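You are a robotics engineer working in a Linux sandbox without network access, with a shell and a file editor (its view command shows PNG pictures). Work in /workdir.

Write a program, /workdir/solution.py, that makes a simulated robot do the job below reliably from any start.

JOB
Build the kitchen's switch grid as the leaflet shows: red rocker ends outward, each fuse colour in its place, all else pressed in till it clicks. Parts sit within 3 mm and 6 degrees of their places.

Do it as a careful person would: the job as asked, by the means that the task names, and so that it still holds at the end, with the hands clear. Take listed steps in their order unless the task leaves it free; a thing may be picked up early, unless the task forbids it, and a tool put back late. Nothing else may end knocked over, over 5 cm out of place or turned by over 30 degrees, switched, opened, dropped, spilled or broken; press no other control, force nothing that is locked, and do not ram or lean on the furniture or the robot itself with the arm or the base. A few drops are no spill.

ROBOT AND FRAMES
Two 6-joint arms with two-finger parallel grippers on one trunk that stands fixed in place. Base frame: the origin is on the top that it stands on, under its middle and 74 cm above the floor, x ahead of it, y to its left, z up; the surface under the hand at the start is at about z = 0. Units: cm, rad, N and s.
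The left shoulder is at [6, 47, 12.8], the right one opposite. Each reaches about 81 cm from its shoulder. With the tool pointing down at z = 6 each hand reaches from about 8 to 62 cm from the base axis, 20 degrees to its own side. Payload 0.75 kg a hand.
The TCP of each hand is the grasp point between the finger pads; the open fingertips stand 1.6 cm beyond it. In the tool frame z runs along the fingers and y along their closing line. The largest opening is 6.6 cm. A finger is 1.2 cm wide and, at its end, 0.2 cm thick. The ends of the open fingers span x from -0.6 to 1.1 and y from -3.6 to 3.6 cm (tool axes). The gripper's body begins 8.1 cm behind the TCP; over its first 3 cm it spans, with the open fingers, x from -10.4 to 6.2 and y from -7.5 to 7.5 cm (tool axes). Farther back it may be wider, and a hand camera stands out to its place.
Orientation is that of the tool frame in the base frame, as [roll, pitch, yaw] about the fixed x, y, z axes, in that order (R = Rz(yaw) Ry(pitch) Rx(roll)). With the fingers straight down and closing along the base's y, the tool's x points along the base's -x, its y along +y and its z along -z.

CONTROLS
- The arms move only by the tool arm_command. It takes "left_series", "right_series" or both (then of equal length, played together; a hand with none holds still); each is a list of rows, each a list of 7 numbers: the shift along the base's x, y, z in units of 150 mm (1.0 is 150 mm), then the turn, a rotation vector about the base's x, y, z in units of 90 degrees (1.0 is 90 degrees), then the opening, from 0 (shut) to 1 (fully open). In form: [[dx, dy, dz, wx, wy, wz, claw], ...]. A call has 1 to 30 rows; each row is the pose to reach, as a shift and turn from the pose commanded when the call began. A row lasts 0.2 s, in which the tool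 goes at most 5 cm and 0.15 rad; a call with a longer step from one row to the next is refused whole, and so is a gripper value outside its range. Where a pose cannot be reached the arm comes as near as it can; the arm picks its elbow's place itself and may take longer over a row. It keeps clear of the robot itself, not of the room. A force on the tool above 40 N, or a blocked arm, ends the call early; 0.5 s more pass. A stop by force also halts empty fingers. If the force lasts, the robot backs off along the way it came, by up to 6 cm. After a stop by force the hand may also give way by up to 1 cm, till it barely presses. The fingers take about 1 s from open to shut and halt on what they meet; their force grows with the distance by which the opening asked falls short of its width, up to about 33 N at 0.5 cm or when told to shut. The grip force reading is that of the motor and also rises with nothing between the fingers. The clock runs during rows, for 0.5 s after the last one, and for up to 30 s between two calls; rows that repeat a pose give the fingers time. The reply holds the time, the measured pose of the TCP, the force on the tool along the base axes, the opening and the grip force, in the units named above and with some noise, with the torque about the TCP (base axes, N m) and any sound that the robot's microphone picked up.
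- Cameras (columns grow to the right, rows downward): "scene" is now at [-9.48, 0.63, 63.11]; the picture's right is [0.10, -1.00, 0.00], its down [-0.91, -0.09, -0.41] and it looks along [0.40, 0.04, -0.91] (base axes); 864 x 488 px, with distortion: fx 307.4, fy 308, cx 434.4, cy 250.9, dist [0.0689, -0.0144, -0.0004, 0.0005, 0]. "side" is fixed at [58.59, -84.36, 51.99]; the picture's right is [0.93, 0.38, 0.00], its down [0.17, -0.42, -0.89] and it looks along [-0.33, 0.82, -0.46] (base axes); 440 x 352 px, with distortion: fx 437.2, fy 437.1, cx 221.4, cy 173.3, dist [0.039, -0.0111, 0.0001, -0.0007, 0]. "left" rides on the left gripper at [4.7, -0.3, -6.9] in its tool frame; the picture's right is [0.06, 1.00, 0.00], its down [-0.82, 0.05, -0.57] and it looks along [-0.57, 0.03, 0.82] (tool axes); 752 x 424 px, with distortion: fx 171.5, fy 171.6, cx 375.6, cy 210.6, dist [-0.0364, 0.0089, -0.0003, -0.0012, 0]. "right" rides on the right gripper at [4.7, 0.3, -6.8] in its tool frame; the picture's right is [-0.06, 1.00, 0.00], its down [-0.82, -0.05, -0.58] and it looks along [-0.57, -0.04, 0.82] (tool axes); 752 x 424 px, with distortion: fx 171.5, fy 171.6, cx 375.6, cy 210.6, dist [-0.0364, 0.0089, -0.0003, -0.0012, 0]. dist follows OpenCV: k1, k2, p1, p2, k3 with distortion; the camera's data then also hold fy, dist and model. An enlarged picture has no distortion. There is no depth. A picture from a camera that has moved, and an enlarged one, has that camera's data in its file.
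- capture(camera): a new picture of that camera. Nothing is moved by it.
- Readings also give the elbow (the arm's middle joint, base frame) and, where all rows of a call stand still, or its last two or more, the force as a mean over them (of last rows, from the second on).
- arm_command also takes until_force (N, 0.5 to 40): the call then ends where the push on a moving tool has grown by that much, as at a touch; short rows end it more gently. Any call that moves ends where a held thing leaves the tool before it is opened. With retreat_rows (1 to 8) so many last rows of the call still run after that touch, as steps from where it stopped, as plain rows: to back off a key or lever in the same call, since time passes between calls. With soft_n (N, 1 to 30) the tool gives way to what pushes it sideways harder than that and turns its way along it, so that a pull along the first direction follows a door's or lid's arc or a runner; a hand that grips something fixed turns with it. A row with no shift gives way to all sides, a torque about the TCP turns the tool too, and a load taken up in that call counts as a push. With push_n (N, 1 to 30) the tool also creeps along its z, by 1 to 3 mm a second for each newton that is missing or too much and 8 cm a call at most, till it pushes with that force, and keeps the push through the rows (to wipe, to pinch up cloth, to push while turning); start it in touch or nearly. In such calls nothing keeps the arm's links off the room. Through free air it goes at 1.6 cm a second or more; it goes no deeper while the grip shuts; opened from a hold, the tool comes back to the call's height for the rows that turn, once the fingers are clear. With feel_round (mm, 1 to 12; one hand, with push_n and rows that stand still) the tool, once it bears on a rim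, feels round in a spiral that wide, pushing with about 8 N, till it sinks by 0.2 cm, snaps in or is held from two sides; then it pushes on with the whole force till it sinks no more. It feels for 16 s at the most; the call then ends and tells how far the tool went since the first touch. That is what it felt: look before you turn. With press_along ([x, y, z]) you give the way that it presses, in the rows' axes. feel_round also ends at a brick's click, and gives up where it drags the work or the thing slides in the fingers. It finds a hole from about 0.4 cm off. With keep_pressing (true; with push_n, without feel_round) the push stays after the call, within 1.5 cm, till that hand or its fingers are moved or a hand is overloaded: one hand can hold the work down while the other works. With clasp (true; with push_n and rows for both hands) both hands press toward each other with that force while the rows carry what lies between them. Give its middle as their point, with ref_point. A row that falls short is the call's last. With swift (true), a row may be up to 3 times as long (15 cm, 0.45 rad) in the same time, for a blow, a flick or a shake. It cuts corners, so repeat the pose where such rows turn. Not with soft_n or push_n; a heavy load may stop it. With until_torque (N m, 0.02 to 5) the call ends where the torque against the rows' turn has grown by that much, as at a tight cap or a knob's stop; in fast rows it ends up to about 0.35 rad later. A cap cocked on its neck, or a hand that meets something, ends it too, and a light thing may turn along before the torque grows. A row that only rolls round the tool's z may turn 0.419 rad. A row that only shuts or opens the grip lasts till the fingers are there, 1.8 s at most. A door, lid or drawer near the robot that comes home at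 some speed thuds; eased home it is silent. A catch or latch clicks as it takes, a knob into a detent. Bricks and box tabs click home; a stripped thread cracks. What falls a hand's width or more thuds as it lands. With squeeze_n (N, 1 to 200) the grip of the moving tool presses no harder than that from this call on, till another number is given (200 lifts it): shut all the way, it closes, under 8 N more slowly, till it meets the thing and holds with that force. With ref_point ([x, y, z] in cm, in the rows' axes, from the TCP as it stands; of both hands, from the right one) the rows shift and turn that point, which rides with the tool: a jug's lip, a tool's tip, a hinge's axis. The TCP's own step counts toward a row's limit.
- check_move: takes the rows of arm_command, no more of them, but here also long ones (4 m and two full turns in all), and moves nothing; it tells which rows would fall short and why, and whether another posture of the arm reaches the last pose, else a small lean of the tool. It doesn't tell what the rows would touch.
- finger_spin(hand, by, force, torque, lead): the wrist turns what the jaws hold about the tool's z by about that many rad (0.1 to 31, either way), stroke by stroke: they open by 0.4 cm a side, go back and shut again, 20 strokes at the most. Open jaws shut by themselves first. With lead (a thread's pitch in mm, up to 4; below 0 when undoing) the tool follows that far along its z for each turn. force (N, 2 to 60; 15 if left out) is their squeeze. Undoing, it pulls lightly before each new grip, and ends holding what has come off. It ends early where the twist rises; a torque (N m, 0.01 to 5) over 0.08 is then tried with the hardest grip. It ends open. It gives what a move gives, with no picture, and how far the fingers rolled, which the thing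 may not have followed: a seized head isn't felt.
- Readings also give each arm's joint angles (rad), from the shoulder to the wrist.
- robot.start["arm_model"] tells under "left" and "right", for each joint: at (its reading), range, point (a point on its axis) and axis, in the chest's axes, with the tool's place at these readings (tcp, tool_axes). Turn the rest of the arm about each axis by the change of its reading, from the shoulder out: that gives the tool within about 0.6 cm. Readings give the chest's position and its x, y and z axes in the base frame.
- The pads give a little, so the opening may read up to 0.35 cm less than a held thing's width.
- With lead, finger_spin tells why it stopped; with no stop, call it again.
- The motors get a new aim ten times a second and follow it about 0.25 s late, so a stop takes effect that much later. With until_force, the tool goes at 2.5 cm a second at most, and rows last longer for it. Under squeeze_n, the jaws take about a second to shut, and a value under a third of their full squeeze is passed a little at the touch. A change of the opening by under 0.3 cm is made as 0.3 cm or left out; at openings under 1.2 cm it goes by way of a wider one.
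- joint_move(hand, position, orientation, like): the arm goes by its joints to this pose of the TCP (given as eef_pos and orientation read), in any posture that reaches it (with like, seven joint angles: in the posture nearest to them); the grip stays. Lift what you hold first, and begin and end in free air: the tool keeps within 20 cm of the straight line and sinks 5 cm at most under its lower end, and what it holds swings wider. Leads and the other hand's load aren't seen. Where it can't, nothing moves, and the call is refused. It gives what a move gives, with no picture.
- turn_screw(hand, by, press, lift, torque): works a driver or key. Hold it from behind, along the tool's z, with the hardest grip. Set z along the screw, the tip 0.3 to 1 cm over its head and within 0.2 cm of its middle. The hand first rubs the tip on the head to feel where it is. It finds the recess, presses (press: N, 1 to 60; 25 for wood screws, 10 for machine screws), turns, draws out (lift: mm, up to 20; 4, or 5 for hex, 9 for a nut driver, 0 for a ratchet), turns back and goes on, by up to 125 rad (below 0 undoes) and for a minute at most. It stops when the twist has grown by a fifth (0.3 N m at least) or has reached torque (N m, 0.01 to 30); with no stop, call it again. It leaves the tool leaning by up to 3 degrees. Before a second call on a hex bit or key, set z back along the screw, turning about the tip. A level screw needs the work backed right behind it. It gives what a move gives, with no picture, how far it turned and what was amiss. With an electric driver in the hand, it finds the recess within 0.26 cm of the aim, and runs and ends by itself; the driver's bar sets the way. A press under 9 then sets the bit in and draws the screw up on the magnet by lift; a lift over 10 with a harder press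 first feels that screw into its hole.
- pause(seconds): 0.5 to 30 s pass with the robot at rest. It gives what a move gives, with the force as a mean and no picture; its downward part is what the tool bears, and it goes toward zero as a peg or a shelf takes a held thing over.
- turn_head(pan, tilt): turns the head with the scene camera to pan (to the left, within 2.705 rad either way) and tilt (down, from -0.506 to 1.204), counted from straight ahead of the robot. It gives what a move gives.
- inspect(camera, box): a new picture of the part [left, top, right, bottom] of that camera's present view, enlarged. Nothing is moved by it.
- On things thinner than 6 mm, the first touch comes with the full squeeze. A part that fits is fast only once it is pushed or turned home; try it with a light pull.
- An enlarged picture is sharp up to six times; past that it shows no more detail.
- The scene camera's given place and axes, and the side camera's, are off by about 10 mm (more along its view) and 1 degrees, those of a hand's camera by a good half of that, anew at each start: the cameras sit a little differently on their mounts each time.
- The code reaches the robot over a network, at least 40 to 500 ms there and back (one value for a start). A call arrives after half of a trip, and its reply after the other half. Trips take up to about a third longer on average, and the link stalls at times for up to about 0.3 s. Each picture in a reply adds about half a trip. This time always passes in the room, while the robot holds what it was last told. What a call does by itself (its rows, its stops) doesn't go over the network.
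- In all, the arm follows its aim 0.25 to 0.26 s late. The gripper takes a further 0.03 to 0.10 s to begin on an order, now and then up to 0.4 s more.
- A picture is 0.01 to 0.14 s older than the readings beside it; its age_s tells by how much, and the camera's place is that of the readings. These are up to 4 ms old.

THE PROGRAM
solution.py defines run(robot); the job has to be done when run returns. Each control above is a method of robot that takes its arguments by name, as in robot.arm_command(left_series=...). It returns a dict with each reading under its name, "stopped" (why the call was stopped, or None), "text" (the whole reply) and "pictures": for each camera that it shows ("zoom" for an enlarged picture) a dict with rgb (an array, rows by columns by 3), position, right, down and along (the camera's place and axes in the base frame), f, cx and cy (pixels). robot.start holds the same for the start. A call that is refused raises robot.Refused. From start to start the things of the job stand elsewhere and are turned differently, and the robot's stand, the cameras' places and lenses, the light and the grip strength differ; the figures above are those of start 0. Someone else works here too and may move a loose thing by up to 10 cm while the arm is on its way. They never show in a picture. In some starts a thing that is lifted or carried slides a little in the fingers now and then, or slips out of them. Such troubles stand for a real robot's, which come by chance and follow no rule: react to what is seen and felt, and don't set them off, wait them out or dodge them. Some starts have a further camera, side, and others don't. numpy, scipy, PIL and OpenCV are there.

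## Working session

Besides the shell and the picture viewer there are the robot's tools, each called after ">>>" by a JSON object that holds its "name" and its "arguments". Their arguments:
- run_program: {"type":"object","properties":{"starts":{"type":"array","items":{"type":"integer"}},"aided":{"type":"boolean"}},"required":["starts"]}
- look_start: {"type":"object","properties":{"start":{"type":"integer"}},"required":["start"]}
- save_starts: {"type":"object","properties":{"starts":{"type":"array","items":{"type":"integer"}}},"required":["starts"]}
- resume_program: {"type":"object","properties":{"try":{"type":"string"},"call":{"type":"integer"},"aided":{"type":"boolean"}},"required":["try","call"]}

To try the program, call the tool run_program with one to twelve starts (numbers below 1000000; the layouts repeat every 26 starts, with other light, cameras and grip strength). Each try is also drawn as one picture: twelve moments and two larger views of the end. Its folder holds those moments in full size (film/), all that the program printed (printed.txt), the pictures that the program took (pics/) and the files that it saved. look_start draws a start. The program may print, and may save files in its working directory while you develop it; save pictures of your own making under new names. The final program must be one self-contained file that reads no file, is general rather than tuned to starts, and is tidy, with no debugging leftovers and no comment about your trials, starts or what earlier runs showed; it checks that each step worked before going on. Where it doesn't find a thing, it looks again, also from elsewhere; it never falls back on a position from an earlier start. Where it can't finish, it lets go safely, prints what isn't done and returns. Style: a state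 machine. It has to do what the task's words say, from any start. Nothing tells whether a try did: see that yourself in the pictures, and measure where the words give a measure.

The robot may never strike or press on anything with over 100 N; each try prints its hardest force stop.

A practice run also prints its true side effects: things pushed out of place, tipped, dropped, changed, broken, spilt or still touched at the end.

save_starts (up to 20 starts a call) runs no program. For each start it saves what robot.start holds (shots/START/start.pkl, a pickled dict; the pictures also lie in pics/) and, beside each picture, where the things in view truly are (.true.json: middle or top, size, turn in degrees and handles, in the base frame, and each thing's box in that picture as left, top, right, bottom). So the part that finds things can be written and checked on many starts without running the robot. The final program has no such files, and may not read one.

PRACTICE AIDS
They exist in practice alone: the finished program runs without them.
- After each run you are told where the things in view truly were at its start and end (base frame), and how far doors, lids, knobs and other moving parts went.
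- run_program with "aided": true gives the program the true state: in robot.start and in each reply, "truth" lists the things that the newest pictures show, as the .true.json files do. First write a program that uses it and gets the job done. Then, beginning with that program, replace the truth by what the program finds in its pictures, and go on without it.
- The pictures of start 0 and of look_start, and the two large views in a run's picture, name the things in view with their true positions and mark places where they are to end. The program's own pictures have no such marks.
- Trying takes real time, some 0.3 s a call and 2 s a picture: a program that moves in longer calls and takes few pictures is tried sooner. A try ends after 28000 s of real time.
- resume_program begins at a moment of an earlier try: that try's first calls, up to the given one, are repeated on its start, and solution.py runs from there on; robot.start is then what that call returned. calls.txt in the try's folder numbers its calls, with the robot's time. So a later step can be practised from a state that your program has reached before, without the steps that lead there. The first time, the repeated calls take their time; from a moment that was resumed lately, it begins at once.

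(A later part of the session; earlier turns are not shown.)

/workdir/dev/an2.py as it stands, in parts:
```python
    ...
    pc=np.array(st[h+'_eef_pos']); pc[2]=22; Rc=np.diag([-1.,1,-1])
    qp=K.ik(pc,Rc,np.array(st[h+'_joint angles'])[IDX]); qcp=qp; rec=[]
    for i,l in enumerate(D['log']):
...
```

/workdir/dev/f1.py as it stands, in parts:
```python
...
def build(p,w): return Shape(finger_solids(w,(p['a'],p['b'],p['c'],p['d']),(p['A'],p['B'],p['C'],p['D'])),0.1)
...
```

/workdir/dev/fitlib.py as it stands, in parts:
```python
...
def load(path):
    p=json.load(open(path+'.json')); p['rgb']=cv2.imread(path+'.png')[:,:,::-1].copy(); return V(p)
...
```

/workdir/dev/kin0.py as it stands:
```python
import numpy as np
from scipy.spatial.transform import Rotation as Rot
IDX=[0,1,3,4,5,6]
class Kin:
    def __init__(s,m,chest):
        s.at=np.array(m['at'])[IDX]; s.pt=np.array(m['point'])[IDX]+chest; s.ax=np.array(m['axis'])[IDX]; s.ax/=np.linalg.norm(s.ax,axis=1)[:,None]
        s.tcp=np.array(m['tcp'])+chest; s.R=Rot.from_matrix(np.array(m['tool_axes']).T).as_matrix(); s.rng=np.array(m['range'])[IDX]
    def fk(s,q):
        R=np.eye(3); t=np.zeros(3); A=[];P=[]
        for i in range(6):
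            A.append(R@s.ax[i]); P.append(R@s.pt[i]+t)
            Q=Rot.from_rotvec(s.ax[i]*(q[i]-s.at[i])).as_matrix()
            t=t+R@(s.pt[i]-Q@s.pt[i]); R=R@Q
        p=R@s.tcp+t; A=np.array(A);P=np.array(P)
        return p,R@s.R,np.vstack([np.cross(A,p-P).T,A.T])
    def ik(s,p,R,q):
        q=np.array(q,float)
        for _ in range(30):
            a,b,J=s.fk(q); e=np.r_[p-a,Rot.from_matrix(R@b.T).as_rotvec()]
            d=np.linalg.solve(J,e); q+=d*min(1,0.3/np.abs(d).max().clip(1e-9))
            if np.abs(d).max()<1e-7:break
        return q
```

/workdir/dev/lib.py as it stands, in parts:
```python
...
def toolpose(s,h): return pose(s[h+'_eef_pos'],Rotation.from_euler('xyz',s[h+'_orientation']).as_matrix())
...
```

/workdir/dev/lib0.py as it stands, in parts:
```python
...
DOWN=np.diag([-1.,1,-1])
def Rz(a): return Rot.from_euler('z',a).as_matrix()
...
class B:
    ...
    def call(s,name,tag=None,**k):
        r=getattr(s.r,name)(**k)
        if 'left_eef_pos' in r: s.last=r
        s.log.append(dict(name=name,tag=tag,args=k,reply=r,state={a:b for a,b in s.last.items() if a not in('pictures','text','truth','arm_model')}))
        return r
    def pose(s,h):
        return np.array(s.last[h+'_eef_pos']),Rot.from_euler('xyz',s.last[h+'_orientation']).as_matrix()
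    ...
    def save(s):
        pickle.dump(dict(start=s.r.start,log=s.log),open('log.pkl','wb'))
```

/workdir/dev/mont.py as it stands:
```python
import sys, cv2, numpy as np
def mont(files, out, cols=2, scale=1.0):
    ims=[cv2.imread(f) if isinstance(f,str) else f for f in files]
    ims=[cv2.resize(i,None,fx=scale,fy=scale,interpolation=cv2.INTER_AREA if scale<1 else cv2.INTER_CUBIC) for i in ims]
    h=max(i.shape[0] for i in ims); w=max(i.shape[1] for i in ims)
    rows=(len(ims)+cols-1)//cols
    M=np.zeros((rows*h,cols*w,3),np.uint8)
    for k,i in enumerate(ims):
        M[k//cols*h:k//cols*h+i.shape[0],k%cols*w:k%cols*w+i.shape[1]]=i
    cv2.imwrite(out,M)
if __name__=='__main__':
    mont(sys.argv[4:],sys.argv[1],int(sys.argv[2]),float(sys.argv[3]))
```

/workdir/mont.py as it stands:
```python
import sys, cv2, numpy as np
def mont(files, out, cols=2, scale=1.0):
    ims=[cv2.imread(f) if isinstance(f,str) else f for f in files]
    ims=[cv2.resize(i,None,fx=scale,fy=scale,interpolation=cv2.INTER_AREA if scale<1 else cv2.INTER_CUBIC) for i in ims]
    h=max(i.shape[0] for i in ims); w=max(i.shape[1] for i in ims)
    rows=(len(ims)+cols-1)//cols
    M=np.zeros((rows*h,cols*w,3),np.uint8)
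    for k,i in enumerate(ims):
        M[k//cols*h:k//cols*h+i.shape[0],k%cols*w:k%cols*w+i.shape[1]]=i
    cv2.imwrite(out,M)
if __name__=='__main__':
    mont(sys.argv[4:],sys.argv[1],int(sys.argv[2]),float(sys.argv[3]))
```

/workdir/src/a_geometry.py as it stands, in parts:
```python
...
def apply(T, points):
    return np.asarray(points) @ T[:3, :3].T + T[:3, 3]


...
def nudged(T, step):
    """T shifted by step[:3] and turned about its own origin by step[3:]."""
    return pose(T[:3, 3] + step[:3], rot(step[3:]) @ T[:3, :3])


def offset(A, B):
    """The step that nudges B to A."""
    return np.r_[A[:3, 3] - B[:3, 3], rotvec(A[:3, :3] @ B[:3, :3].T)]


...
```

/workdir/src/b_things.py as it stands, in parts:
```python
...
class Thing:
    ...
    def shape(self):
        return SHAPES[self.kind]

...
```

```bash
cd /workdir/dev; cat > k2.py <<'E'
from lib import *
from kin0 import Kin,IDX
from scipy.optimize import least_squares
D=pickle.load(open('cal.pkl','rb'))
def prep(n,h):
    obs,W,am,ch=D[n]; K=Kin(am[h],np.array(ch)); O=[]
    for o in obs:
        if o['h']!=h or o['sup']<0.33: continue
        T=o['tool']; q=K.ik(T[:3,3],T[:3,:3],np.array(o['state'][h+'_joint angles'])[IDX]); p,R,J=K.fk(q)
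        com=p-12*R[:,2]-2*R[:,0]; Jc=J[:3]+np.cross(J[3:].T,com-p).T
        O.append(dict(q=q,J=J,T=T,lever=Jc[2]/30,M=o['M'],cam=o['cam'],L=np.linalg.cholesky(np.linalg.inv(np.linalg.inv(o['info'])+np.diag([.04,.04,.04,.002,.002,.002])**2)).T))
    return O
def model(o,x,use):
    dq=x[:6]+use[0]*x[6:12]*o['lever']+use[2]*x[24:30]*(o['q']-[0,0.3,0.8,0,1.5,0])+use[3]*(x[30:36]*np.sin(o['q'])+x[36:42]*np.cos(o['q']))
    T=nudged(o['T'],o['J']@dq); B=nudged(np.eye(4),x[12:18]*[1,1,use[1],use[1],use[1],0])
    return B@T@nudged(o['M'],x[18:24])
sd=np.r_[[.03]*6,[.03]*6,1.5,1.5,.3,.005,.005,.02,.7,.7,.7,.01,.01,.01,[.02]*6,[.02]*12]
for use in ((0,0,0,0),(1,0,0,0),(1,1,0,0),(1,1,1,0),(1,1,0,1)):
    print(use)
    for n in D:
        for h in ('left','right'):
            O=prep(n,h)
            s=least_squares(lambda x:np.r_[x/sd,np.concatenate([o['L']@offset(o['cam'],model(o,x,use)) for o in O])],np.zeros(42),loss='soft_l1',x_scale=sd); x=s.x
            E=np.array([offset(o['cam'],model(o,x,use)) for o in O])*[10,10,10,1e3,1e3,1e3]
            ex=''
            if use==(1,0,0,0): ex=f'off {x[:6]*1e3} g {x[6:12]*1e3} m {x[18:21]}'.replace('  ',' ')
            if use==(1,1,1,0): ex=f'lin {x[24:30]*1e3}'
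            with np.printoptions(precision=1): print(n,h[0],len(O),np.median(np.abs(E),0)*1.48,round(s.cost),ex)
E
export OMP_NUM_THREADS=1; time python k2.py | sed 's/\(\.[0-9]\)[0-9]*/\1/g; s/  */ /g'
```

```text
(0, 0, 0, 0)
7 l 19 [0.9 1.2 0.4 3.9 5.4 0.9] 33 
7 r 19 [1.3 1.9 0.7 7.7 6.9 1.9] 67 
8 l 19 [0.8 0.5 0.3 1.6 3.8 2.2] 50 
8 r 20 [0.3 0.5 0.2 1.8 1.3 1.5] 53 
10 l 19 [0.3 0.7 0.3 4. 2.2 1. ] 16 
10 r 19 [0.6 0.3 0.2 3.4 3.1 1.1] 43 
13 l 19 [0.6 1.2 0.8 2.9 4.5 0.8] 41 
13 r 19 [0.7 0.6 0.5 2. 3.9 1.8] 19 
(1, 0, 0, 0)
7 l 19 [0.5 1.2 0.6 3.1 3.8 1. ] 27 off [ 11.8 -9.1 18.5 -39.7 -8.9 -25.2] g [-0. -6.2 6.2 0.4 2.1 -0.4] m [ 0.4 -0.3 -1.3 ]
7 r 19 [1.2 1.8 0.6 7.4 6.6 1.7] 65 off [ -2.7 -0.2 -10.7 2.3 -27.7 -14.6] g [ -0. -2.9 -7.1 -16.4 17.9 -2.8 ] m [-0.9 -0.2 1.1]
8 l 19 [0.7 0.5 0.3 1.4 3.4 2.1] 49 off [-24.7 -1.0 -5.4 47.5 6.1 15.5] g [ 0. -0.7 -3.0 -13.4 -9.4 -1.6] m [-0.2 0.9 0.2]
8 r 20 [0.3 0.4 0.3 1.8 1.1 1.5] 52 off [ -1.0 -1.4 2.8 21.0 36.9 -33.3] g [-0. -2.1 2.8 -3.5 -2.0 0.5] m [ 0.7 -0.0 -0.1]
10 l 19 [0.3 0.7 0.2 3.5 2.1 0.8] 15 off [-10.8 -0.5 1.9 26.7 -3.4 9.0] g [-0. 1.2 0.0 3.2 5.7 0.2] m [-0.4 0.2 0.0]
10 r 19 [0.8 0.4 0.4 2.8 3.6 0.7] 42 off [-8.7 -6.6 -7.2 39.2 65.7 30.6] g [ 0. -1.3 -5.1 -17.5 11.4 -0.3] m [ 0.0 0.3 -0.4]
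13 l 19 [0.4 0.9 0.7 2.9 5. 0.8] 38 off [ 19.7 1.5 -1.4 -39.2 8.0 -11.1] g [-0. -2.9 -3.0 9.0 16.9 0.5] m [-0.2 -0.0 0.2]
13 r 19 [0.6 0.6 0.4 2.3 3.6 1.5] 17 off [-21.5 -0.0 -6.0 37.2 -26.1 25.6] g [ -0. 1.1 -0.6 -12.0 -1.4 2.4] m [-0.5 0.1 -0.6]
(1, 1, 0, 0)
7 l 19 [0.8 1.4 0.7 3.7 2.4 1.5] 17 
7 r 19 [1.3 1.8 0.3 7.9 6.9 2.2] 64 
8 l 19 [0.9 0.3 0.3 1.4 2.8 2.2] 48 
8 r 20 [0.2 0.4 0.2 1.4 1. 1.6] 51 
10 l 19 [0.3 0.7 0.3 3.3 1.9 1.1] 14 
10 r 19 [0.8 0.3 0.4 3.1 3.7 1. ] 39 
13 l 19 [0.6 0.5 0.4 3.2 3.1 1.2] 18 
13 r 19 [0.5 0.7 0.3 2.2 2.9 1. ] 15 
(1, 1, 1, 0)
7 l 19 [0.9 1. 0.7 3.2 2.1 1.6] 15 lin [ 1.9 -1.3 3.1 -0.7 4.1 -0.2]
7 r 19 [1.3 1.4 0.7 5.9 6.5 2.5] 58 lin [ 5.4 -13.1 3.7 -2.5 6.9 -0.3]
8 l 19 [0.5 0.5 0.3 1.2 3.4 1.8] 44 lin [-0.5 -4.3 -0.6 -4.7 0.5 -1.3]
8 r 20 [0.2 0.3 0.2 1.5 0.9 1.5] 50 lin [ 0.9 0.1 1.8 -0.5 0.9 -0.1]
10 l 19 [0.3 0.5 0.2 3.2 1.6 1. ] 12 lin [-1.8 -3.1 -2.5 -1.8 -3.8 -0.1]
10 r 19 [0.8 0.3 0.3 1.9 3.7 1.1] 38 lin [ 1.0 6.5 1.5 -4.2 0.9 -0.0]
13 l 19 [0.5 0.6 0.4 2.7 2.2 0.5] 16 lin [-3.4 -8.0 -2.1 -2.1 -3.3 0.0]
13 r 19 [0.6 0.7 0.3 2.7 2.8 0.9] 15 lin [-0.5 -1.8 0.7 -2.2 -0.2 -0.0]
(1, 1, 0, 1)
7 l 19 [0.9 0.9 0.7 3.3 2.1 1.5] 15 
7 r 19 [1. 1.3 0.5 6.1 5.4 2.1] 56 
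8 l 19 [0.5 0.4 0.2 1.2 3.4 1. ] 41 
8 r 20 [0.2 0.2 0.2 1.5 0.8 1.5] 49 
10 l 19 [0.3 0.5 0.1 3.1 1.4 0.8] 12 
10 r 19 [0.8 0.3 0.4 2.4 3.8 1.1] 37 
13 l 19 [0.6 0.5 0.4 2.2 1.9 0.6] 15 
13 r 19 [0.5 0.6 0.4 2.5 3.1 0.9] 14 
real	0m52.535s
user	0m51.152s
sys	0m0.080s
```

```bash
cd /workdir
cat > solution.py <<'E'
import sys; sys.path.insert(0,'/workdir/dev')
from lib0 import *
from kin0 import *
def run(robot):
    b=B(robot); st=robot.start; g=np.random.default_rng(1); H=('left','right')
    aim={h:(np.r_[b.pose(h)[0][:2],22],DOWN) for h in H}
    K={h:Kin(st['arm_model'][h],np.array(st['chest position'])) for h in H}
    Q={h:K[h].ik(*aim[h],np.array(st[h+'_joint angles'])[IDX]) for h in H}
    def move(tg,n=1,swift=False,tag=None,hold=0,smooth=False):
        D={h:(np.array(t[0])-aim[h][0],Rot.from_matrix(t[1]@aim[h][1].T).as_rotvec()) for h,t in tg.items()}
        s=(np.arange(n)+1)/n
        if smooth: s=s*s*(3-2*s)
        s=np.r_[s,[1]*hold]
        k={h+'_series':[[*map(float,d*x/15),*map(float,w*x/(np.pi/2)),b.grip[h]] for x in s] for h,(d,w) in D.items()}
        r=b.call('arm_command',tag=tag,swift=swift,**k)
        for h in tg: aim[h]=(np.array(tg[h][0],float),tg[h][1]); Q[h]=K[h].ik(*aim[h],Q[h])
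        b.log[-1]['Q']={h:Q[h].copy() for h in H}
        if r['stopped'] or 'short' in r['text']: print(r['stopped'],r['text'][-600:])
    def jm(dq,**k): move({h:K[h].fk(Q[h]+dq)[:2] for h in H},**k)
    def wait(tag):
        b.call('pause',tag=tag,seconds=0.5); b.log[-1]['Q']={h:Q[h].copy() for h in H}
    try:
        move({'left':([24,18,12],Rz(-0.5)@DOWN),'right':([26,-12,14],Rz(0.3)@DOWN)},n=5,swift=True,smooth=True,tag='long')
        for i in range(3): wait('wait')
        jm(np.ones(6)*0.03,n=3,tag='pre'); wait('wait')
        for s,n in ((-1,12),(1,12)):
            for i in range(n): jm(np.ones(6)*0.003*s,tag='stair')
            wait('wait')
        for i in range(10):
            jm(g.normal(size=6)*0.025,n=2,tag='rand'); wait('wait')
        for i in range(6):
            jm(g.normal(size=6)*0.1,n=4,smooth=True,swift=True,hold=1,tag='big'); wait('wait')
    finally: b.save()
E
```

```text
(no output)
```

>>> {"name": "run_program", "arguments": {"starts": [0,7]}}

```text
start 0: the program ran to its end; ended at 72 s after 64 calls; force stops 0; side effects: none; picture: runs/008_start0/film.png
truly, at the start (base frame, cm): switch housing middle [25.8, -1.3, 3.4], turned 114.0 degrees; fuse carrier middle [42.9, -37.5, 3.0], turned 156.0 degrees; fuse carrier middle [47.6, -16.1, 3.0], turned 25.0 degrees; fuse carrier middle [24.6, -14.0, 0.9], turned -180.0 degrees; fuse carrier middle [16.3, -28.3, 0.6], turned -70.0 degrees; cable grommet middle [27.5, 26.1, 2.0], turned -87.0 degrees; cable grommet middle [18.9, 20.4, 1.3], turned -88.0 degrees; grid frame middle [39.3, 26.7, 2.5], turned -86.0 degrees; switch module middle [28.1, 36.1, 2.4], turned -21.0 degrees; fuse holder middle [27.5, -14.6, 1.8], turned 90.0 degrees; switch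 module middle [45.3, 13.8, 1.9], turned -98.0 degrees; fuse holder middle [29.4, -24.8, 3.0], turned -90.0 degrees; switch module middle [21.3, 36.9, 2.4], turned -25.0 degrees; fuse holder middle [27.4, -29.5, 2.4], turned -96.0 degrees; switch module middle [25.8, 20.2, 2.4], turned 5.0 degrees; fuse holder middle [29.7, -40.5, 1.8], turned -90.0 degrees
truly, at the end (base frame, cm): switch housing middle [25.8, -1.3, 3.4], turned 114.0 degrees; fuse carrier middle [42.9, -37.5, 3.0], turned 156.0 degrees; fuse carrier middle [47.6, -16.1, 3.0], turned 25.0 degrees; fuse carrier middle [24.6, -14.0, 0.9], turned -180.0 degrees; fuse carrier middle [16.3, -28.3, 0.6], turned -70.0 degrees; cable grommet middle [27.5, 26.1, 2.0], turned -87.0 degrees; cable grommet middle [18.9, 20.4, 1.3], turned -88.0 degrees; grid frame middle [39.3, 26.7, 2.5], turned -86.0 degrees; switch module middle [28.1, 36.1, 2.4], turned -21.0 degrees; fuse holder middle [27.5, -14.6, 1.8], turned 90.0 degrees; switch module middle [45.3, 13.8, 1.9], turned -98.0 degrees; fuse holder middle [29.4, -24.8, 3.0], turned -90.0 degrees; switch module middle [21.3, 36.9, 2.4], turned -25.0 degrees; fuse holder middle [27.4, -29.5, 2.4], turned -96.0 degrees; switch module middle [25.8, 20.2, 2.4], turned 5.0 degrees; fuse holder middle [29.7, -40.5, 1.8], turned -90.0 degrees

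start 7: the program ran to its end; ended at 66 s after 64 calls; force stops 0; side effects: none; picture: runs/008_start7/film.png
truly, at the start (base frame, cm): switch housing middle [32.9, -1.8, 3.4], turned -91.0 degrees; fuse carrier middle [29.1, -26.4, 3.0], turned -7.0 degrees; fuse carrier middle [27.0, -17.4, 3.0], turned 14.0 degrees; fuse carrier middle [21.1, -34.9, 3.0], turned -38.0 degrees; fuse carrier middle [14.9, -28.5, 0.9], turned -111.0 degrees; cable grommet middle [39.2, 9.0, 0.8], turned 81.0 degrees; cable grommet middle [19.9, 19.0, 1.0], turned 7.0 degrees; grid frame middle [40.5, 24.5, 2.5], turned -90.0 degrees; switch module middle [27.4, 29.8, 2.4], turned -37.0 degrees; fuse holder middle [29.4, -22.1, 2.4], turned 105.0 degrees; switch module middle [34.0, 10.7, 1.2], turned 102.0 degrees; fuse holder middle [36.3, -38.8, 2.4], turned 118.0 degrees; switch module middle [36.3, 37.7, 1.9], turned 65.0 degrees; fuse holder middle [29.0, -32.5, 2.4], turned 138.0 degrees; switch module middle [25.4, 19.7, 2.4], turned 88.0 degrees; fuse holder middle [36.0, -14.5, 2.0], turned 79.0 degrees
truly, at the end (base frame, cm): switch housing middle [32.9, -1.8, 3.4], turned -91.0 degrees; fuse carrier middle [29.1, -26.4, 3.0], turned -7.0 degrees; fuse carrier middle [27.0, -17.4, 3.0], turned 14.0 degrees; fuse carrier middle [21.1, -34.9, 3.0], turned -38.0 degrees; fuse carrier middle [14.9, -28.5, 0.9], turned -111.0 degrees; cable grommet middle [39.2, 9.0, 0.8], turned 81.0 degrees; cable grommet middle [19.9, 19.0, 1.0], turned 7.0 degrees; grid frame middle [40.5, 24.5, 2.5], turned -90.0 degrees; switch module middle [27.4, 29.8, 2.4], turned -37.0 degrees; fuse holder middle [29.4, -22.1, 2.4], turned 105.0 degrees; switch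 module middle [34.0, 10.7, 1.2], turned 102.0 degrees; fuse holder middle [36.3, -38.8, 2.4], turned 118.0 degrees; switch module middle [36.3, 37.7, 1.9], turned 65.0 degrees; fuse holder middle [29.0, -32.5, 2.4], turned 138.0 degrees; switch module middle [25.4, 19.7, 2.4], turned 88.0 degrees; fuse holder middle [36.0, -14.5, 2.0], turned 79.0 degrees
```

```bash
cd /workdir/dev; cat > an4.py <<'E'
import pickle,sys,numpy as np
from kin0 import *
np.set_printoptions(precision=1,suppress=True,linewidth=200,sign=' ',floatmode='fixed')
d=pickle.load(open('../runs/008_start0/log.pkl','rb')); st=d['start']; h='left'
K=Kin(st['arm_model'][h],np.array(st['chest position'])); q=np.array(st[h+'_joint angles'])[IDX]; Q0=None
for l in d['log']:
    r=l['reply']; q1=K.ik(np.array(r[h+'_eef_pos']),Rot.from_euler('xyz',r[h+'_orientation']).as_matrix(),q); Q=l['Q'][h]
    f=lambda a:' '.join('%5.1f'%x for x in a)
    if Q0 is not None: print('%-5s'%l['tag'],'dQ',f((Q-Q0)*1e3),'| dq',f((q1-q)*1e3),'| lag',f((Q-q1)*1e3),'|F',f(r[h+'_ft_force']))
    q=q1; Q0=Q
print(d['log'][5]['reply']['text'][:1500])
E
python an4.py
```

```text
wait  dQ   0.0   0.0   0.0   0.0   0.0   0.0 | dq   0.6  -5.0   6.5  -1.0  -3.2   0.9 | lag  12.2  -5.5   8.3  -2.8 -25.3  10.8 |F   2.9  -4.7   0.7
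wait  dQ   0.0   0.0   0.0   0.0   0.0   0.0 | dq   0.1  -0.3   0.7  -0.0  -0.4  -1.9 | lag  12.1  -5.2   7.5  -2.7 -24.9  12.7 |F   2.3  -4.9   1.0
wait  dQ   0.0   0.0   0.0   0.0   0.0   0.0 | dq   0.3  -0.6   0.7   0.0  -0.1   0.3 | lag  11.8  -4.6   6.8  -2.7 -24.8  12.4 |F   2.3  -4.3   0.2
pre   dQ  30.0  30.0  30.0  30.0  30.0  30.0 | dq  34.0  17.2  22.8  25.3  27.7  29.1 | lag   7.7   8.3  14.0   1.9 -22.5  13.3 |F   0.5  -0.7   2.0
wait  dQ   0.0   0.0   0.0   0.0   0.0   0.0 | dq  -0.5   0.5   1.0   2.6   0.6  -0.4 | lag   8.2   7.7  13.0  -0.6 -23.1  13.7 |F  -0.7   0.3   1.9
stair dQ  -3.0  -3.0  -3.0  -3.0  -3.0  -3.0 | dq   0.0  -0.3   1.1  -1.8   0.2   0.5 | lag   5.2   5.0   8.9  -1.8 -26.3  10.1 |F  -0.3   0.0   0.9
stair dQ  -3.0  -3.0  -3.0  -3.0  -3.0  -3.0 | dq   0.8   0.4  -0.4  -1.7   1.0   1.4 | lag   1.4   1.6   6.4  -3.1 -30.3   5.8 |F  -0.1   0.9  -1.0
stair dQ  -3.0  -3.0  -3.0  -3.0  -3.0  -3.0 | dq  -0.5  -0.3  -0.0  -3.4  -4.8  -1.3 | lag  -1.1  -1.1   3.4  -2.7 -28.5   4.0 |F  -1.1   1.0  -1.3
stair dQ  -3.0  -3.0  -3.0  -3.0  -3.0  -3.0 | dq  -1.0   0.1  -0.7  -2.8  -1.5  -2.0 | lag  -3.1  -4.2   1.1  -2.9 -30.1   3.1 |F  -1.8   1.6  -1.0
stair dQ  -3.0  -3.0  -3.0  -3.0  -3.0  -3.0 | dq  -3.6  -0.1   0.2  -1.9  -4.9  -0.9 | lag  -2.5  -7.1  -2.1  -4.0 -28.2   0.9 |F  -0.3   1.5  -2.8
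stair dQ  -3.0  -3.0  -3.0  -3.0  -3.0  -3.0 | dq  -3.0  -4.9  -2.4  -5.1  -7.6  -7.9 | lag  -2.4  -5.2  -2.8  -1.9 -23.7   5.8 |F   0.6  -1.4  -1.5
stair dQ  -3.0  -3.0  -3.0  -3.0  -3.0  -3.0 | dq  -5.2  -0.9  -3.3   0.4   1.6  -5.2 | lag  -0.2  -7.3  -2.4  -5.3 -28.2   8.1 |F  -0.6   1.0  -2.6
stair dQ  -3.0  -3.0  -3.0  -3.0  -3.0  -3.0 | dq   0.9  -0.3  -5.4  -8.5  -0.2   1.9 | lag  -4.2 -10.0  -0.1   0.2 -31.1   3.1 |F   0.0   0.4  -3.4
stair dQ  -3.0  -3.0  -3.0  -3.0  -3.0  -3.0 | dq  -3.1  -2.6  -1.1  -1.3  -6.1  -3.4 | lag  -4.1 -10.3  -2.0  -1.5 -28.0   3.6 |F   0.2  -0.2  -2.7
stair dQ  -3.0  -3.0  -3.0  -3.0  -3.0  -3.0 | dq  -2.9  -3.1  -3.4  -2.5  -3.7  -0.9 | lag  -4.2 -10.3  -1.6  -2.0 -27.3   1.4 |F   0.2  -1.2  -2.4
stair dQ  -3.0  -3.0  -3.0  -3.0  -3.0  -3.0 | dq  -5.0  -7.6  -2.2  -2.8  -4.9  -3.9 | lag  -2.1  -5.7  -2.4  -2.2 -25.3   2.3 |F  -0.2  -1.3  -2.3
stair dQ  -3.0  -3.0  -3.0  -3.0  -3.0  -3.0 | dq  -4.5   1.1  -4.9  -0.1   3.8  -4.5 | lag  -0.6  -9.8  -0.6  -5.1 -32.2   3.8 |F  -1.3   0.9  -3.1
wait  dQ   0.0   0.0   0.0   0.0   0.0   0.0 | dq   0.6  -0.9  -0.4  -1.0  -0.5   1.0 | lag  -1.2  -8.9  -0.2  -4.1 -31.7   2.8 |F  -0.3   0.4  -3.7
stair dQ   3.0   3.0   3.0   3.0   3.0   3.0 | dq  -0.5  -0.2  -0.9   0.3  -2.5  -0.5 | lag   2.2  -5.7   3.7  -1.4 -26.2   6.3 |F   1.0  -1.7  -2.0
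stair dQ   3.0   3.0   3.0   3.0   3.0   3.0 | dq  -0.1   0.1   0.3   0.6   2.7  -0.4 | lag   5.4  -2.8   6.4   1.0 -25.9   9.7 |F   1.0   0.6  -0.1
stair dQ   3.0   3.0   3.0   3.0   3.0   3.0 | dq  -0.1  -0.3   0.3   6.7   1.0  -0.4 | lag   8.5   0.5   9.1  -2.7 -23.9  13.1 |F   1.3  -1.6   0.5
stair dQ   3.0   3.0   3.0   3.0   3.0   3.0 | dq   2.0   0.1   1.0   2.6   3.2  -0.9 | lag   9.5   3.4  11.0  -2.3 -24.1  17.0 |F   1.3  -0.8   1.2
stair dQ   3.0   3.0   3.0   3.0   3.0   3.0 | dq   7.4  -0.8   0.4   0.2   8.3   8.3 | lag   5.1   7.2  13.6   0.5 -29.5  11.7 |F   0.6   0.7   1.1
stair dQ   3.0   3.0   3.0   3.0   3.0   3.0 | dq   4.8   1.5   4.4   0.1  -0.1   5.7 | lag   3.2   8.7  12.2   3.4 -26.3   9.0 |F   1.1   0.8   2.2
stair dQ   3.0   3.0   3.0   3.0   3.0   3.0 | dq   2.8   1.4   2.8   3.3   1.0   1.7 | lag   3.4  10.3  12.4   3.1 -24.3  10.4 |F   0.6   0.3   1.9
stair dQ   3.0   3.0   3.0   3.0   3.0   3.0 | dq   0.4   4.7   2.2   6.5   3.5   0.1 | lag   6.0   8.5  13.3  -0.3 -24.8  13.3 |F   1.5  -0.4   1.7
stair dQ   3.0   3.0   3.0   3.0   3.0   3.0 | dq   6.9   0.2   6.2   1.1   2.3   7.3 | lag   2.0  11.3  10.0   1.6 -24.1   8.9 |F  -0.3   0.6   1.5
stair dQ   3.0   3.0   3.0   3.0   3.0   3.0 | dq  -0.0   5.5   0.9   3.7   3.2   0.5 | lag   5.1   8.8  12.1   0.9 -24.3  11.4 |F   0.7   0.3   0.9
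stair dQ   3.0   3.0   3.0   3.0   3.0   3.0 | dq   4.2  -0.9   4.7  -0.4   1.2   2.2 | lag   3.8  12.7  10.4   4.3 -22.5  12.3 |F   0.8  -0.3   1.8
stair dQ   3.0   3.0   3.0   3.0   3.0   3.0 | dq   0.8   4.4   4.0   6.7   1.9   0.2 | lag   6.0  11.3   9.4   0.6 -21.4  15.0 |F   0.9  -0.7   1.6
wait  dQ   0.0   0.0   0.0   0.0   0.0   0.0 | dq   1.7   1.9  -0.9  -1.3   4.5   2.0 | lag   4.3   9.4  10.3   1.9 -25.8  13.0 |F  -0.2   0.7   1.5
rand  dQ   8.6  20.5   8.3 -32.6  22.6  11.2 | dq   9.2  15.8   6.3 -29.4  20.9  14.5 | lag   3.7  14.2  12.3  -1.2 -24.1   9.6 |F   0.7  -1.2   0.5
wait  dQ   0.0   0.0   0.0   0.0   0.0   0.0 | dq  -0.4   0.7   1.9  -0.8   0.1  -0.3 | lag   4.1  13.5  10.4  -0.5 -24.1   9.9 |F   0.7  -1.0   1.8
rand  dQ -13.4  14.5   9.1   7.4   0.7  13.7 | dq  -6.5  17.3   4.7   6.0   2.7  10.7 | lag  -2.8  10.7  14.8   0.9 -26.2  12.9 |F   0.7  -0.7   1.9
wait  dQ   0.0   0.0   0.0   0.0   0.0   0.0 | dq   0.6  -0.0   4.1  -0.6  -1.3   0.5 | lag  -3.4  10.7  10.7   1.5 -24.9  12.4 |F   0.8  -1.2   1.2
rand  dQ -18.4  -4.1 -12.1  15.0   1.0  -7.3 | dq -16.3  -0.2  -0.3  13.1  -1.2  -0.5 | lag  -5.5   6.8  -1.1   3.3 -22.7   5.5 |F  -1.6   1.9  -0.1
wait  dQ   0.0   0.0   0.0   0.0   0.0   0.0 | dq  -0.1   0.3  -0.7  -0.0   0.4  -0.1 | lag  -5.4   6.6  -0.4   3.3 -23.1   5.6 |F  -1.4   1.7  -0.7
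rand  dQ -19.5  -6.4   0.2  -6.9  32.4  25.2 | dq -18.6  -0.8   1.0  -2.7  34.8  22.5 | lag  -6.4   1.0  -1.2  -0.8 -25.6   8.3 |F  -1.3   1.0  -2.1
wait  dQ   0.0   0.0   0.0   0.0   0.0   0.0 | dq  -0.1   0.1  -0.9  -0.0   0.8  -0.1 | lag  -6.3   0.8  -0.3  -0.8 -26.3   8.4 |F  -1.0   0.2  -1.1
rand  dQ -67.8 -47.2  -4.4 -10.6   5.3   5.4 | dq -71.2 -38.7  -3.3  -8.4   7.4   0.5 | lag  -2.9  -7.7  -1.3  -2.9 -28.4  13.3 |F  -0.6  -0.3  -3.7
wait  dQ   0.0   0.0   0.0   0.0   0.0   0.0 | dq   0.2  -0.7  -1.7   0.0   2.4   0.2 | lag  -3.1  -7.0   0.4  -2.9 -30.8  13.2 |F   0.1   0.8  -1.6
rand  dQ  52.9 -27.8  -9.4  51.1  16.2  16.6 | dq  44.7 -24.9 -13.0  43.9  16.5  21.8 | lag   5.2  -9.9   4.0   4.2 -31.1   7.9 |F   0.3   0.3  -3.2
wait  dQ   0.0   0.0   0.0   0.0   0.0   0.0 | dq  -0.2  -1.5  -0.2   0.8  -1.1   1.8 | lag   5.4  -8.4   4.2   3.4 -30.0   6.2 |F   1.0   0.6  -3.3
rand  dQ -12.9 -41.2   4.2   2.7 -30.7 -17.1 | dq  -4.5 -39.5   0.7   3.9 -28.7 -13.3 | lag  -3.0 -10.1   7.6   2.3 -32.0   2.4 |F   0.4  -0.9  -2.6
wait  dQ   0.0   0.0   0.0   0.0   0.0   0.0 | dq  -2.2   0.3  -1.7   2.2   1.2  -1.7 | lag  -0.7 -10.4   9.4   0.1 -33.2   4.0 |F   0.0  -0.7  -2.0
rand  dQ  -1.8 -23.6  -2.5   2.4   0.9 -12.7 | dq  -1.3 -28.5   0.1   1.5  -5.0 -12.4 | lag  -1.2  -5.5   6.8   1.0 -27.3   3.8 |F   1.4  -2.3  -1.1
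wait  dQ   0.0   0.0   0.0   0.0   0.0   0.0 | dq   0.6  -0.8   0.2  -1.1  -1.0   0.9 | lag  -1.8  -4.7   6.6   2.1 -26.3   3.0 |F  -0.5  -1.7  -2.0
rand  dQ  14.8  22.3   8.0 -20.5  18.3 -12.5 | dq   7.6   9.0  -1.4 -13.7  22.6 -15.1 | lag   5.4   8.6  16.1  -4.6 -30.6   5.5 |F   0.0   0.1   2.1
wait  dQ   0.0   0.0   0.0   0.0   0.0   0.0 | dq   0.1  -0.3   0.7   0.0  -0.4   0.1 | lag   5.3   8.9  15.3  -4.6 -30.2   5.4 |F  -0.3   0.2   0.5
rand  dQ  22.0 -26.8  22.9  -0.5 -31.2  -7.8 | dq  23.2 -12.4  21.1  -2.6 -29.5  -4.6 | lag   4.1  -5.5  17.1  -2.6 -31.8   2.2 |F   2.8  -3.1   0.4
wait  dQ   0.0   0.0   0.0   0.0   0.0   0.0 | dq   1.0  -1.1   1.5  -1.1  -2.1  -0.7 | lag   3.1  -4.4  15.6  -1.4 -29.8   2.9 |F   3.3  -3.8   0.9
big   dQ   5.4  27.3 -98.2 -110.7  20.0 -46.7 | dq   2.4  15.9 -83.5 -107.5  17.5 -49.2 | lag   6.1   7.0   0.9  -4.6 -27.4   5.4 |F  -1.0   4.1  -1.3
wait  dQ   0.0   0.0   0.0   0.0   0.0   0.0 | dq   0.2   0.8  -1.3   0.0   0.3  -1.8 | lag   5.9   6.2   2.1  -4.6 -27.7   7.2 |F  -1.6   3.6  -1.5
big   dQ  23.6  76.0 -164.9  25.4 122.5 -29.8 | dq  22.9  80.8 -163.2  21.2 119.1 -29.3 | lag   6.5   1.4   0.4  -0.4 -24.4   6.7 |F  -2.4   4.1  -1.3
wait  dQ   0.0   0.0   0.0   0.0   0.0   0.0 | dq   0.2   0.9  -1.8   0.0   0.9   0.1 | lag   6.4   0.5   2.2  -0.4 -25.3   6.5 |F  -2.3   4.4  -3.2
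big   dQ -81.1  75.2  25.3  89.6 -34.5 -148.2 | dq -69.4  69.5  11.5  88.6 -32.9 -141.4 | lag  -5.3   6.2  16.0   0.5 -26.9  -0.2 |F   0.2  -1.0   2.7
wait  dQ   0.0   0.0   0.0   0.0   0.0   0.0 | dq   0.1  -0.3   1.0   0.0  -0.8   0.0 | lag  -5.4   6.5  15.0   0.5 -26.2  -0.3 |F  -0.3   0.0   1.3
big   dQ -11.0 -44.6  77.5  19.4 -163.1 -119.5 | dq  -9.5 -28.2  76.1  16.2 -158.1 -117.6 | lag  -6.9  -9.9  16.5   3.7 -31.1  -2.2 |F   3.4  -4.5   0.8
wait  dQ   0.0   0.0   0.0   0.0   0.0   0.0 | dq  -0.0  -0.8   2.1   0.0  -1.3  -0.1 | lag  -6.9  -9.1  14.3   3.7 -29.9  -2.1 |F   2.8  -5.3   0.9
big   dQ  88.4  68.0 -64.0  -0.1  44.6  46.8 | dq  80.5  49.5 -46.0   1.5  39.3  39.2 | lag   1.1   9.4  -3.6   2.0 -24.6   5.5 |F  -1.5   4.7  -1.1
wait  dQ   0.0   0.0   0.0   0.0   0.0   0.0 | dq   0.6  -0.8   0.6  -0.5  -1.8   0.6 | lag   0.5  10.2  -4.3   2.5 -22.8   4.9 |F  -0.8   2.7  -0.6
big   dQ  87.6  25.6  -9.5 -25.9 105.6 -225.1 | dq  82.4  29.2 -12.4 -17.4 109.0 -220.0 | lag   5.8   6.7  -1.4  -6.0 -26.2  -0.2 |F  -2.1   3.9  -1.8
wait  dQ   0.0   0.0   0.0   0.0   0.0   0.0 | dq   0.2   0.5  -1.0   0.0   0.5   0.2 | lag   5.5   6.2  -0.4  -6.0 -26.7  -0.4 |F  -2.2   4.1  -0.3
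time_s: 7.6
left_eef_pos: [22.04, 18.71, 10.86]
left_orientation: [3.119, -0.094, 2.648]
left_ft_force: [-0.7, 0.3, 1.9]
left_mean force: [0.54, -0.54, 1.6]
left_moment: [-0.04, -0.05, -0.08]
left_grip_width: 6.6
left_gripper_force: 0.0
left_joint angles: [1.037, 0.028, 0.0, 1.95, 0.031, 1.255, 0.531]
left_elbow: [9.52, 41.11, 42.6]
right_eef_pos: [23.92, -12.53, 12.62]
right_orientation: [-3.094, -0.089, -2.845]
right_ft_force: [0.9, 0.3, 0.7]
right_mean force: [0.2, -0.17, 1.33]
right_moment: [0.04, -0.05, 0.08]
right_grip_width: 6.6
right_gripper_force: 0.0
right_joint angles: [1.077, 0.206, 0.0, 1.649, 0.031, 1.382, 0.77]
right_elbow: [11.68, -36.51, 40.9]
chest position: [-0.01, -0.01, 12.79]
chest axes: [[1.0, 0.0, 0.0], [0.0, 1.0, 0.0], [0.0, 0.0, 1.0]]
head pan, tilt: [0.098, 1.154]
```

```bash
cd /workdir/dev; cat > an5.py <<'E'
import pickle,sys,numpy as np
from kin0 import *
np.set_printoptions(precision=2,suppress=True,linewidth=200)
for n in (0,7):
  d=pickle.load(open(f'../runs/008_start{n}/log.pkl','rb')); st=d['start']
  for h in ('left','right'):
    K=Kin(st['arm_model'][h],np.array(st['chest position'])); q=np.array(st[h+'_joint angles'])[IDX]; L=[];T=[];DQ=[];G=[]
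    for l in d['log'][1:]:
        r=l['reply']; q1=K.ik(np.array(r[h+'_eef_pos']),Rot.from_euler('xyz',r[h+'_orientation']).as_matrix(),q); J=K.fk(q1)[2]
        F=r.get(h+'_mean force') or r[h+'_ft_force']
        T.append(J[:3].T@np.array(F)/100+J[3:].T@np.array(r[h+'_moment'])); L.append(l['Q'][h]-q1); DQ.append(q1-q); q=q1
    L=np.array(L);T=np.array(T);DQ=np.array(DQ); out=[]
    for j in range(6):
        a,b=np.polyfit(L[:,j],T[:,j],1); m=np.abs(DQ[:,j])>0.01; m[0]=False
        w,c=np.polyfit(np.sign(DQ[m,j]),L[m,j],1)
        out.append('k%6.1f z%5.1f r%4.1f w%4.1f c%5.1f s%3.1f'%(a,-b/a*1e3,np.std(T[:,j]-a*L[:,j])/abs(a)*1e3,w*1e3,c*1e3,np.std(L[m,j]-w*np.sign(DQ[m,j]))*1e3))
    print(n,h); print('\n'.join(out))
print(st['arm_model']['left'])
E
python an5.py
```

```text
0 left
k -16.0 z -1.2 r 8.8 w 5.1 c  0.0 s1.8
k -55.3 z  3.3 r 7.0 w 8.0 c -0.1 s3.0
k-126.0 z  6.8 r 4.4 w 7.9 c  8.0 s2.0
k -18.0 z -1.8 r 5.9 w 3.2 c -1.0 s1.7
k  25.5 z-25.6 r18.5 w 2.1 c-28.4 s2.6
k  -7.0 z  7.8 r 6.0 w 3.5 c  6.1 s2.9
0 right
k -24.4 z  1.5 r 7.1 w 5.6 c  2.0 s1.7
k -52.6 z -5.5 r 7.5 w10.3 c -9.9 s3.3
k -89.8 z 10.2 r 6.8 w 7.6 c 11.0 s2.3
k -20.2 z -2.7 r 6.0 w 1.9 c -2.1 s2.2
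k  -3.5 z-19.0 r142.8 w 2.6 c-23.0 s2.7
k  -8.4 z  8.2 r 4.6 w 4.3 c  8.3 s2.6
7 left
k -27.5 z  1.6 r 5.4 w 5.0 c  1.6 s1.8
k -28.2 z 28.8 r16.1 w 7.5 c 21.1 s8.8
k -61.8 z 70.3 r13.7 w 2.3 c 75.1 s8.2
k -16.5 z -1.6 r 8.5 w 2.4 c -1.8 s2.4
k  47.9 z-114.3 r10.3 w 1.7 c-115.9 s3.1
k  -2.5 z  8.7 r17.2 w 2.7 c  2.8 s6.7
7 right
k -24.1 z -0.6 r 6.6 w 3.3 c  0.1 s2.3
k -38.2 z -5.9 r10.4 w10.8 c-10.7 s3.9
k -98.0 z  9.8 r 6.6 w 3.4 c 10.1 s4.0
k -26.1 z  1.0 r 3.5 w 1.3 c  1.3 s2.0
k  28.3 z-21.8 r18.0 w 1.5 c-22.1 s4.2
k  -8.7 z  4.9 r 3.9 w 2.7 c  5.0 s2.7
{'at': [0.90443, 0.29863, 0.0, 1.10811, 0.00175, 1.7572, 0.89972], 'range': [[-3.05433, 3.05433], [-1.81514, 1.22173], [0.0, 0.0], [0.03491, 3.10669], [-3.05433, 3.05433], [-1.8326, 2.19911], [-3.05433, 3.05433]], 'point': [[6.0, 47.0, -4.8], [6.0, 47.0, 0.0], [6.0, 47.0, 0.0], [14.97, 35.59, 26.92], [27.17, 20.08, 30.19], [33.27, 12.32, 31.82], [33.11, 12.49, 21.35]], 'axis': [[0.0, 0.0, -1.0], [0.7861, 0.6181, 0.0], [0.0, 0.0, 0.0], [0.7861, 0.6181, 0.0], [-0.6098, 0.7756, -0.1633], [0.7863, 0.6179, -0.0017], [0.0152, -0.0165, 0.9997]], 'slides': [False, False, False, False, False, False, False], 'tcp': [32.97, 12.65, 11.85], 'tool_axes': [[-0.9999, 0.0042, 0.0145], [0.0045, 0.9999, 0.0165], [-0.0144, 0.0165, -0.9998]]}
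```

```bash
cd /workdir
cat > src/e_chain.py <<'E'


# ---------------------------------------------------------------- kinematics

def spin(axis, angles):
    """Rotations about the x, y or z axis (0, 1, 2) for an array of angles."""
    R = np.zeros(np.shape(angles) + (3, 3))
    a, b = (axis + 1) % 3, (axis + 2) % 3
    R[..., axis, axis] = 1
    R[..., a, a] = R[..., b, b] = np.cos(angles)
    R[..., b, a] = np.sin(angles)
    R[..., a, b] = -R[..., b, a]
    return R


def poses(positions, R):
    T = np.zeros(np.broadcast_shapes(np.shape(positions)[:-1], R.shape[:-2]) + (4, 4))
    T[..., :3, :3], T[..., :3, 3], T[..., 3, 3] = R, positions, 1
    return T


class Chain:
    """One arm's six joints: waist, shoulder, elbow, forearm roll, wrist and tool roll."""

    AXES = (2, 1, 1, 0, 1, 0)
    TOOL = np.array([-EZ, EY, EX]).T

    def __init__(self, model, chest):
        real = [k for k, axis in enumerate(model['axis']) if np.any(axis)]
        at, limits, points, axes = (np.array(model[key])[real] for key in ('at', 'range', 'point', 'axis'))
        self.shoulder = points[1] + chest
        self.upper, self.fore, self.hand = np.linalg.norm(np.diff([*points[[1, 2, 4]], model['tcp']], axis=0), axis=1)
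        q = self.angles(pose(model['tcp'] + chest, np.array(model['tool_axes']).T))
        signs = np.sign((self.joints(q)[0] * axes).sum(1))
        self.limits = np.sort(q[:, None] + signs[:, None] * (limits - at[:, None]), axis=1)

    def joints(self, q):
        """Each joint's axis and a point on it, and the tool's pose."""
        R, point, axes, points = np.eye(3), self.shoulder, [], []
        for angle, axis, length in zip(q, self.AXES, (0, self.upper, self.fore, 0, self.hand, 0)):
            R = R @ spin(axis, angle)
            axes.append(R[:, axis])
            points.append(point)
            point = point + length * R[:, 0]
        return np.array(axes), np.array(points), pose(point, R @ self.TOOL)

    def tool(self, q):
        return self.joints(q)[2]

    def jacobian(self, q, point):
        """How each joint nudges a frame that rides with the tool at this point."""
        axes, points, _ = self.joints(q)
        return np.vstack([np.cross(axes, point - points).T, axes.T])

    def levers(self, q):
        """How far each joint lifts the hand's weight, in units of 30 cm per rad."""
        return self.jacobian(q, apply(self.tool(q), (-2, 0, -12)))[2] / 30

    def angles(self, T):
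        """The joint angles for tool poses; the elbow is straight where they are out of reach."""
        x, y, z = np.moveaxis(T[..., :3, 3] - self.hand * T[..., :3, 2] - self.shoulder, -1, 0)
        waist, far = np.arctan2(y, x), np.sqrt(x * x + y * y + z * z)
        elbow = np.arccos(np.clip((far ** 2 - self.upper ** 2 - self.fore ** 2) / (2 * self.upper * self.fore), -1, 1))
        shoulder = -np.arctan2(z, np.hypot(x, y)) - np.arctan2(self.fore * np.sin(elbow), self.upper + self.fore * np.cos(elbow))
        M = spin(1, -shoulder - elbow) @ spin(2, -waist) @ T[..., :3, :3] @ self.TOOL.T
        return np.stack([waist, shoulder, elbow, np.arctan2(M[..., 1, 0], -M[..., 2, 0]),
                         np.arccos(np.clip(M[..., 0, 0], -1, 1)), np.arctan2(M[..., 0, 1], M[..., 0, 2])], -1)
E
cat > dev/an6.py <<'E'
from lib import *
from scipy.optimize import least_squares
D=[]
for run in ['007_start7','007_start8','007_start10','007_start13','008_start0','008_start7']:
    d=pickle.load(open(f'../runs/{run}/log.pkl','rb')); st=d['start']
    for h in ('left','right'):
        K=Chain(st['arm_model'][h],np.array(st['chest position'])); T0=toolpose(st,h); S=np.zeros(3); R=np.eye(3); q=K.angles(T0); rows=[]
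        for l in d['log']:
            if l['name']!='arm_command' or h+'_series' not in l['args']: continue
            r=np.array(l['args'][h+'_series'][-1]); S=S+r[:3]*15; R=rot(r[3:6]*np.pi/2)@R; q1=K.angles(toolpose(l['reply'],h))
            if l['tag'] in('long','small','big','rand'): rows.append((S,R,q1,q1-q,K.levers(q1)))
            q=q1
            if l['reply']['stopped']: print('stop',run,h,l['reply']['stopped'])
        D.append((run,h,K,T0,*map(np.array,zip(*rows))))
print(K.limits,K.upper,K.fore,K.hand,K.shoulder)
def lags(d,a):
    run,h,K,T0,S,R,q,dq,lev=d; A=nudged(T0,a); return K.angles(poses(A[:3,3]+S,R@A[:3,:3]))-q
def res(x,show=False):
    c,g,w,k=x[:24].reshape(4,6); out=[]
    for i,d in enumerate(D):
        e=lags(d,x[24+6*i:30+6*i])-(c+g*d[8]+k*(d[6]-[0,-1,1.5,0,1.2,0])+w*np.tanh(d[7]/0.004)); e=e*(np.abs(d[7])>0.008)
        if show: print(d[0],d[1],'mean',e.sum(0)/(e!=0).sum(0)*1e3,'sd',np.sqrt((e*e).sum(0)/(e!=0).sum(0))*1e3,'aim',x[24+6*i:30+6*i],d[3][:3,3])
        out.append(e.ravel()/0.003)
    return np.r_[np.concatenate(out),x[:24]/0.05]
x=least_squares(res,np.zeros(24+6*len(D)),loss='soft_l1').x
np.set_printoptions(precision=2)
print(x[:24].reshape(4,6)*1e3); res(x,True)
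E
cd dev; OMP_NUM_THREADS=1 python an6.py
```

```text
[[-3.054  3.054]
 [-3.19  -0.153]
 [-0.161  2.911]
 [-3.055  3.054]
 [-1.833  2.198]
 [-3.053  3.055]] 30.59286681564838 29.991508798324908 19.973970561708555 [  6.02 -46.99  12.78]
[[ 0.51 -6.78 -2.33  0.49 -1.92  0.  ]
 [ 0.    6.82  4.43 15.98 26.42  3.79]
 [ 5.18  8.8   8.    2.85  1.92  6.43]
 [ 0.26 -5.6   1.24  5.89  1.1   0.96]]
007_start7 left mean [-0.31  0.85 -0.29 -0.72  0.07 -0.04] sd [3.85 6.03 5.29 2.95 4.51 4.1 ] aim [-0.02  0.08  0.88 -0.02 -0.01  0.  ] [32.95 12.64 24.65]
007_start7 right mean [ 0.7  -0.45  0.24  0.5  -0.33 -0.  ] sd [4.06 3.69 4.88 3.58 3.77 4.82] aim [-0.04  0.03  0.77  0.02 -0.02 -0.  ] [ 31.7  -15.39  21.95]
007_start8 left mean [-0.86  1.01 -0.79 -0.9   0.66 -0.23] sd [4.91 6.03 7.37 3.46 4.52 5.3 ] aim [-0.05  0.21  0.76 -0.02 -0.01  0.  ] [32.16 14.72 27.6 ]
007_start8 right mean [-0.65  0.44 -0.1   1.11  0.07 -0.71] sd [5.51 3.71 4.6  2.76 2.56 5.56] aim [-0.06  0.02  0.7   0.01 -0.02  0.  ] [ 35.86 -21.34  22.09]
007_start10 left mean [-1.03  1.19 -0.15 -1.01 -0.01 -0.18] sd [4.78 5.69 5.44 3.45 5.   4.41] aim [-0.07  0.05  0.89 -0.02 -0.01  0.  ] [33.29 11.71 21.98]
007_start10 right mean [-0.56  0.03  0.4   0.67  0.17 -0.13] sd [3.53 3.61 4.51 3.65 3.17 3.88] aim [-0.05 -0.01  0.8   0.02 -0.02  0.  ] [ 32.82 -12.65  21.99]
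007_start13 left mean [ 0.84  0.94 -0.44  0.18  0.42 -0.15] sd [5.55 6.65 6.61 4.6  4.84 7.23] aim [ 0.03 -0.01  0.85 -0.02 -0.02  0.  ] [32.51 13.78 22.  ]
007_start13 right mean [ 0.65 -0.85  0.58  0.68 -0.33  0.29] sd [3.93 3.86 5.88 3.34 4.1  4.77] aim [-0.09 -0.07  0.92  0.02 -0.01  0.  ] [ 33.31 -11.22  21.92]
008_start0 left mean [-0.06  0.01  0.07  0.31 -0.14 -0.18] sd [2.64 1.92 1.96 1.68 2.07 4.67] aim [-0.04  0.1   1.02 -0.02 -0.01 -0.  ] [34.44  7.3  21.82]
008_start0 right mean [-0.18  0.09  0.14 -0.31  0.6  -0.05] sd [1.78 2.36 1.9  2.26 3.12 3.01] aim [ 0.03  0.01  0.71  0.02 -0.01 -0.  ] [ 31.75 -15.3   22.03]
008_start7 left mean [-0.09  0.1   0.51  0.42  0.24  0.42] sd [1.91 2.29 2.76 2.09 2.82 4.73] aim [ 0.    0.08  0.84 -0.02 -0.01 -0.  ] [32.95 12.64 24.65]
008_start7 right mean [ 0.07 -0.48 -0.39 -0.96  0.03  0.14] sd [3.04 2.85 3.76 2.58 3.4  4.05] aim [ 0.01  0.06  0.78  0.02 -0.02  0.  ] [ 31.7  -15.39  21.95]
```

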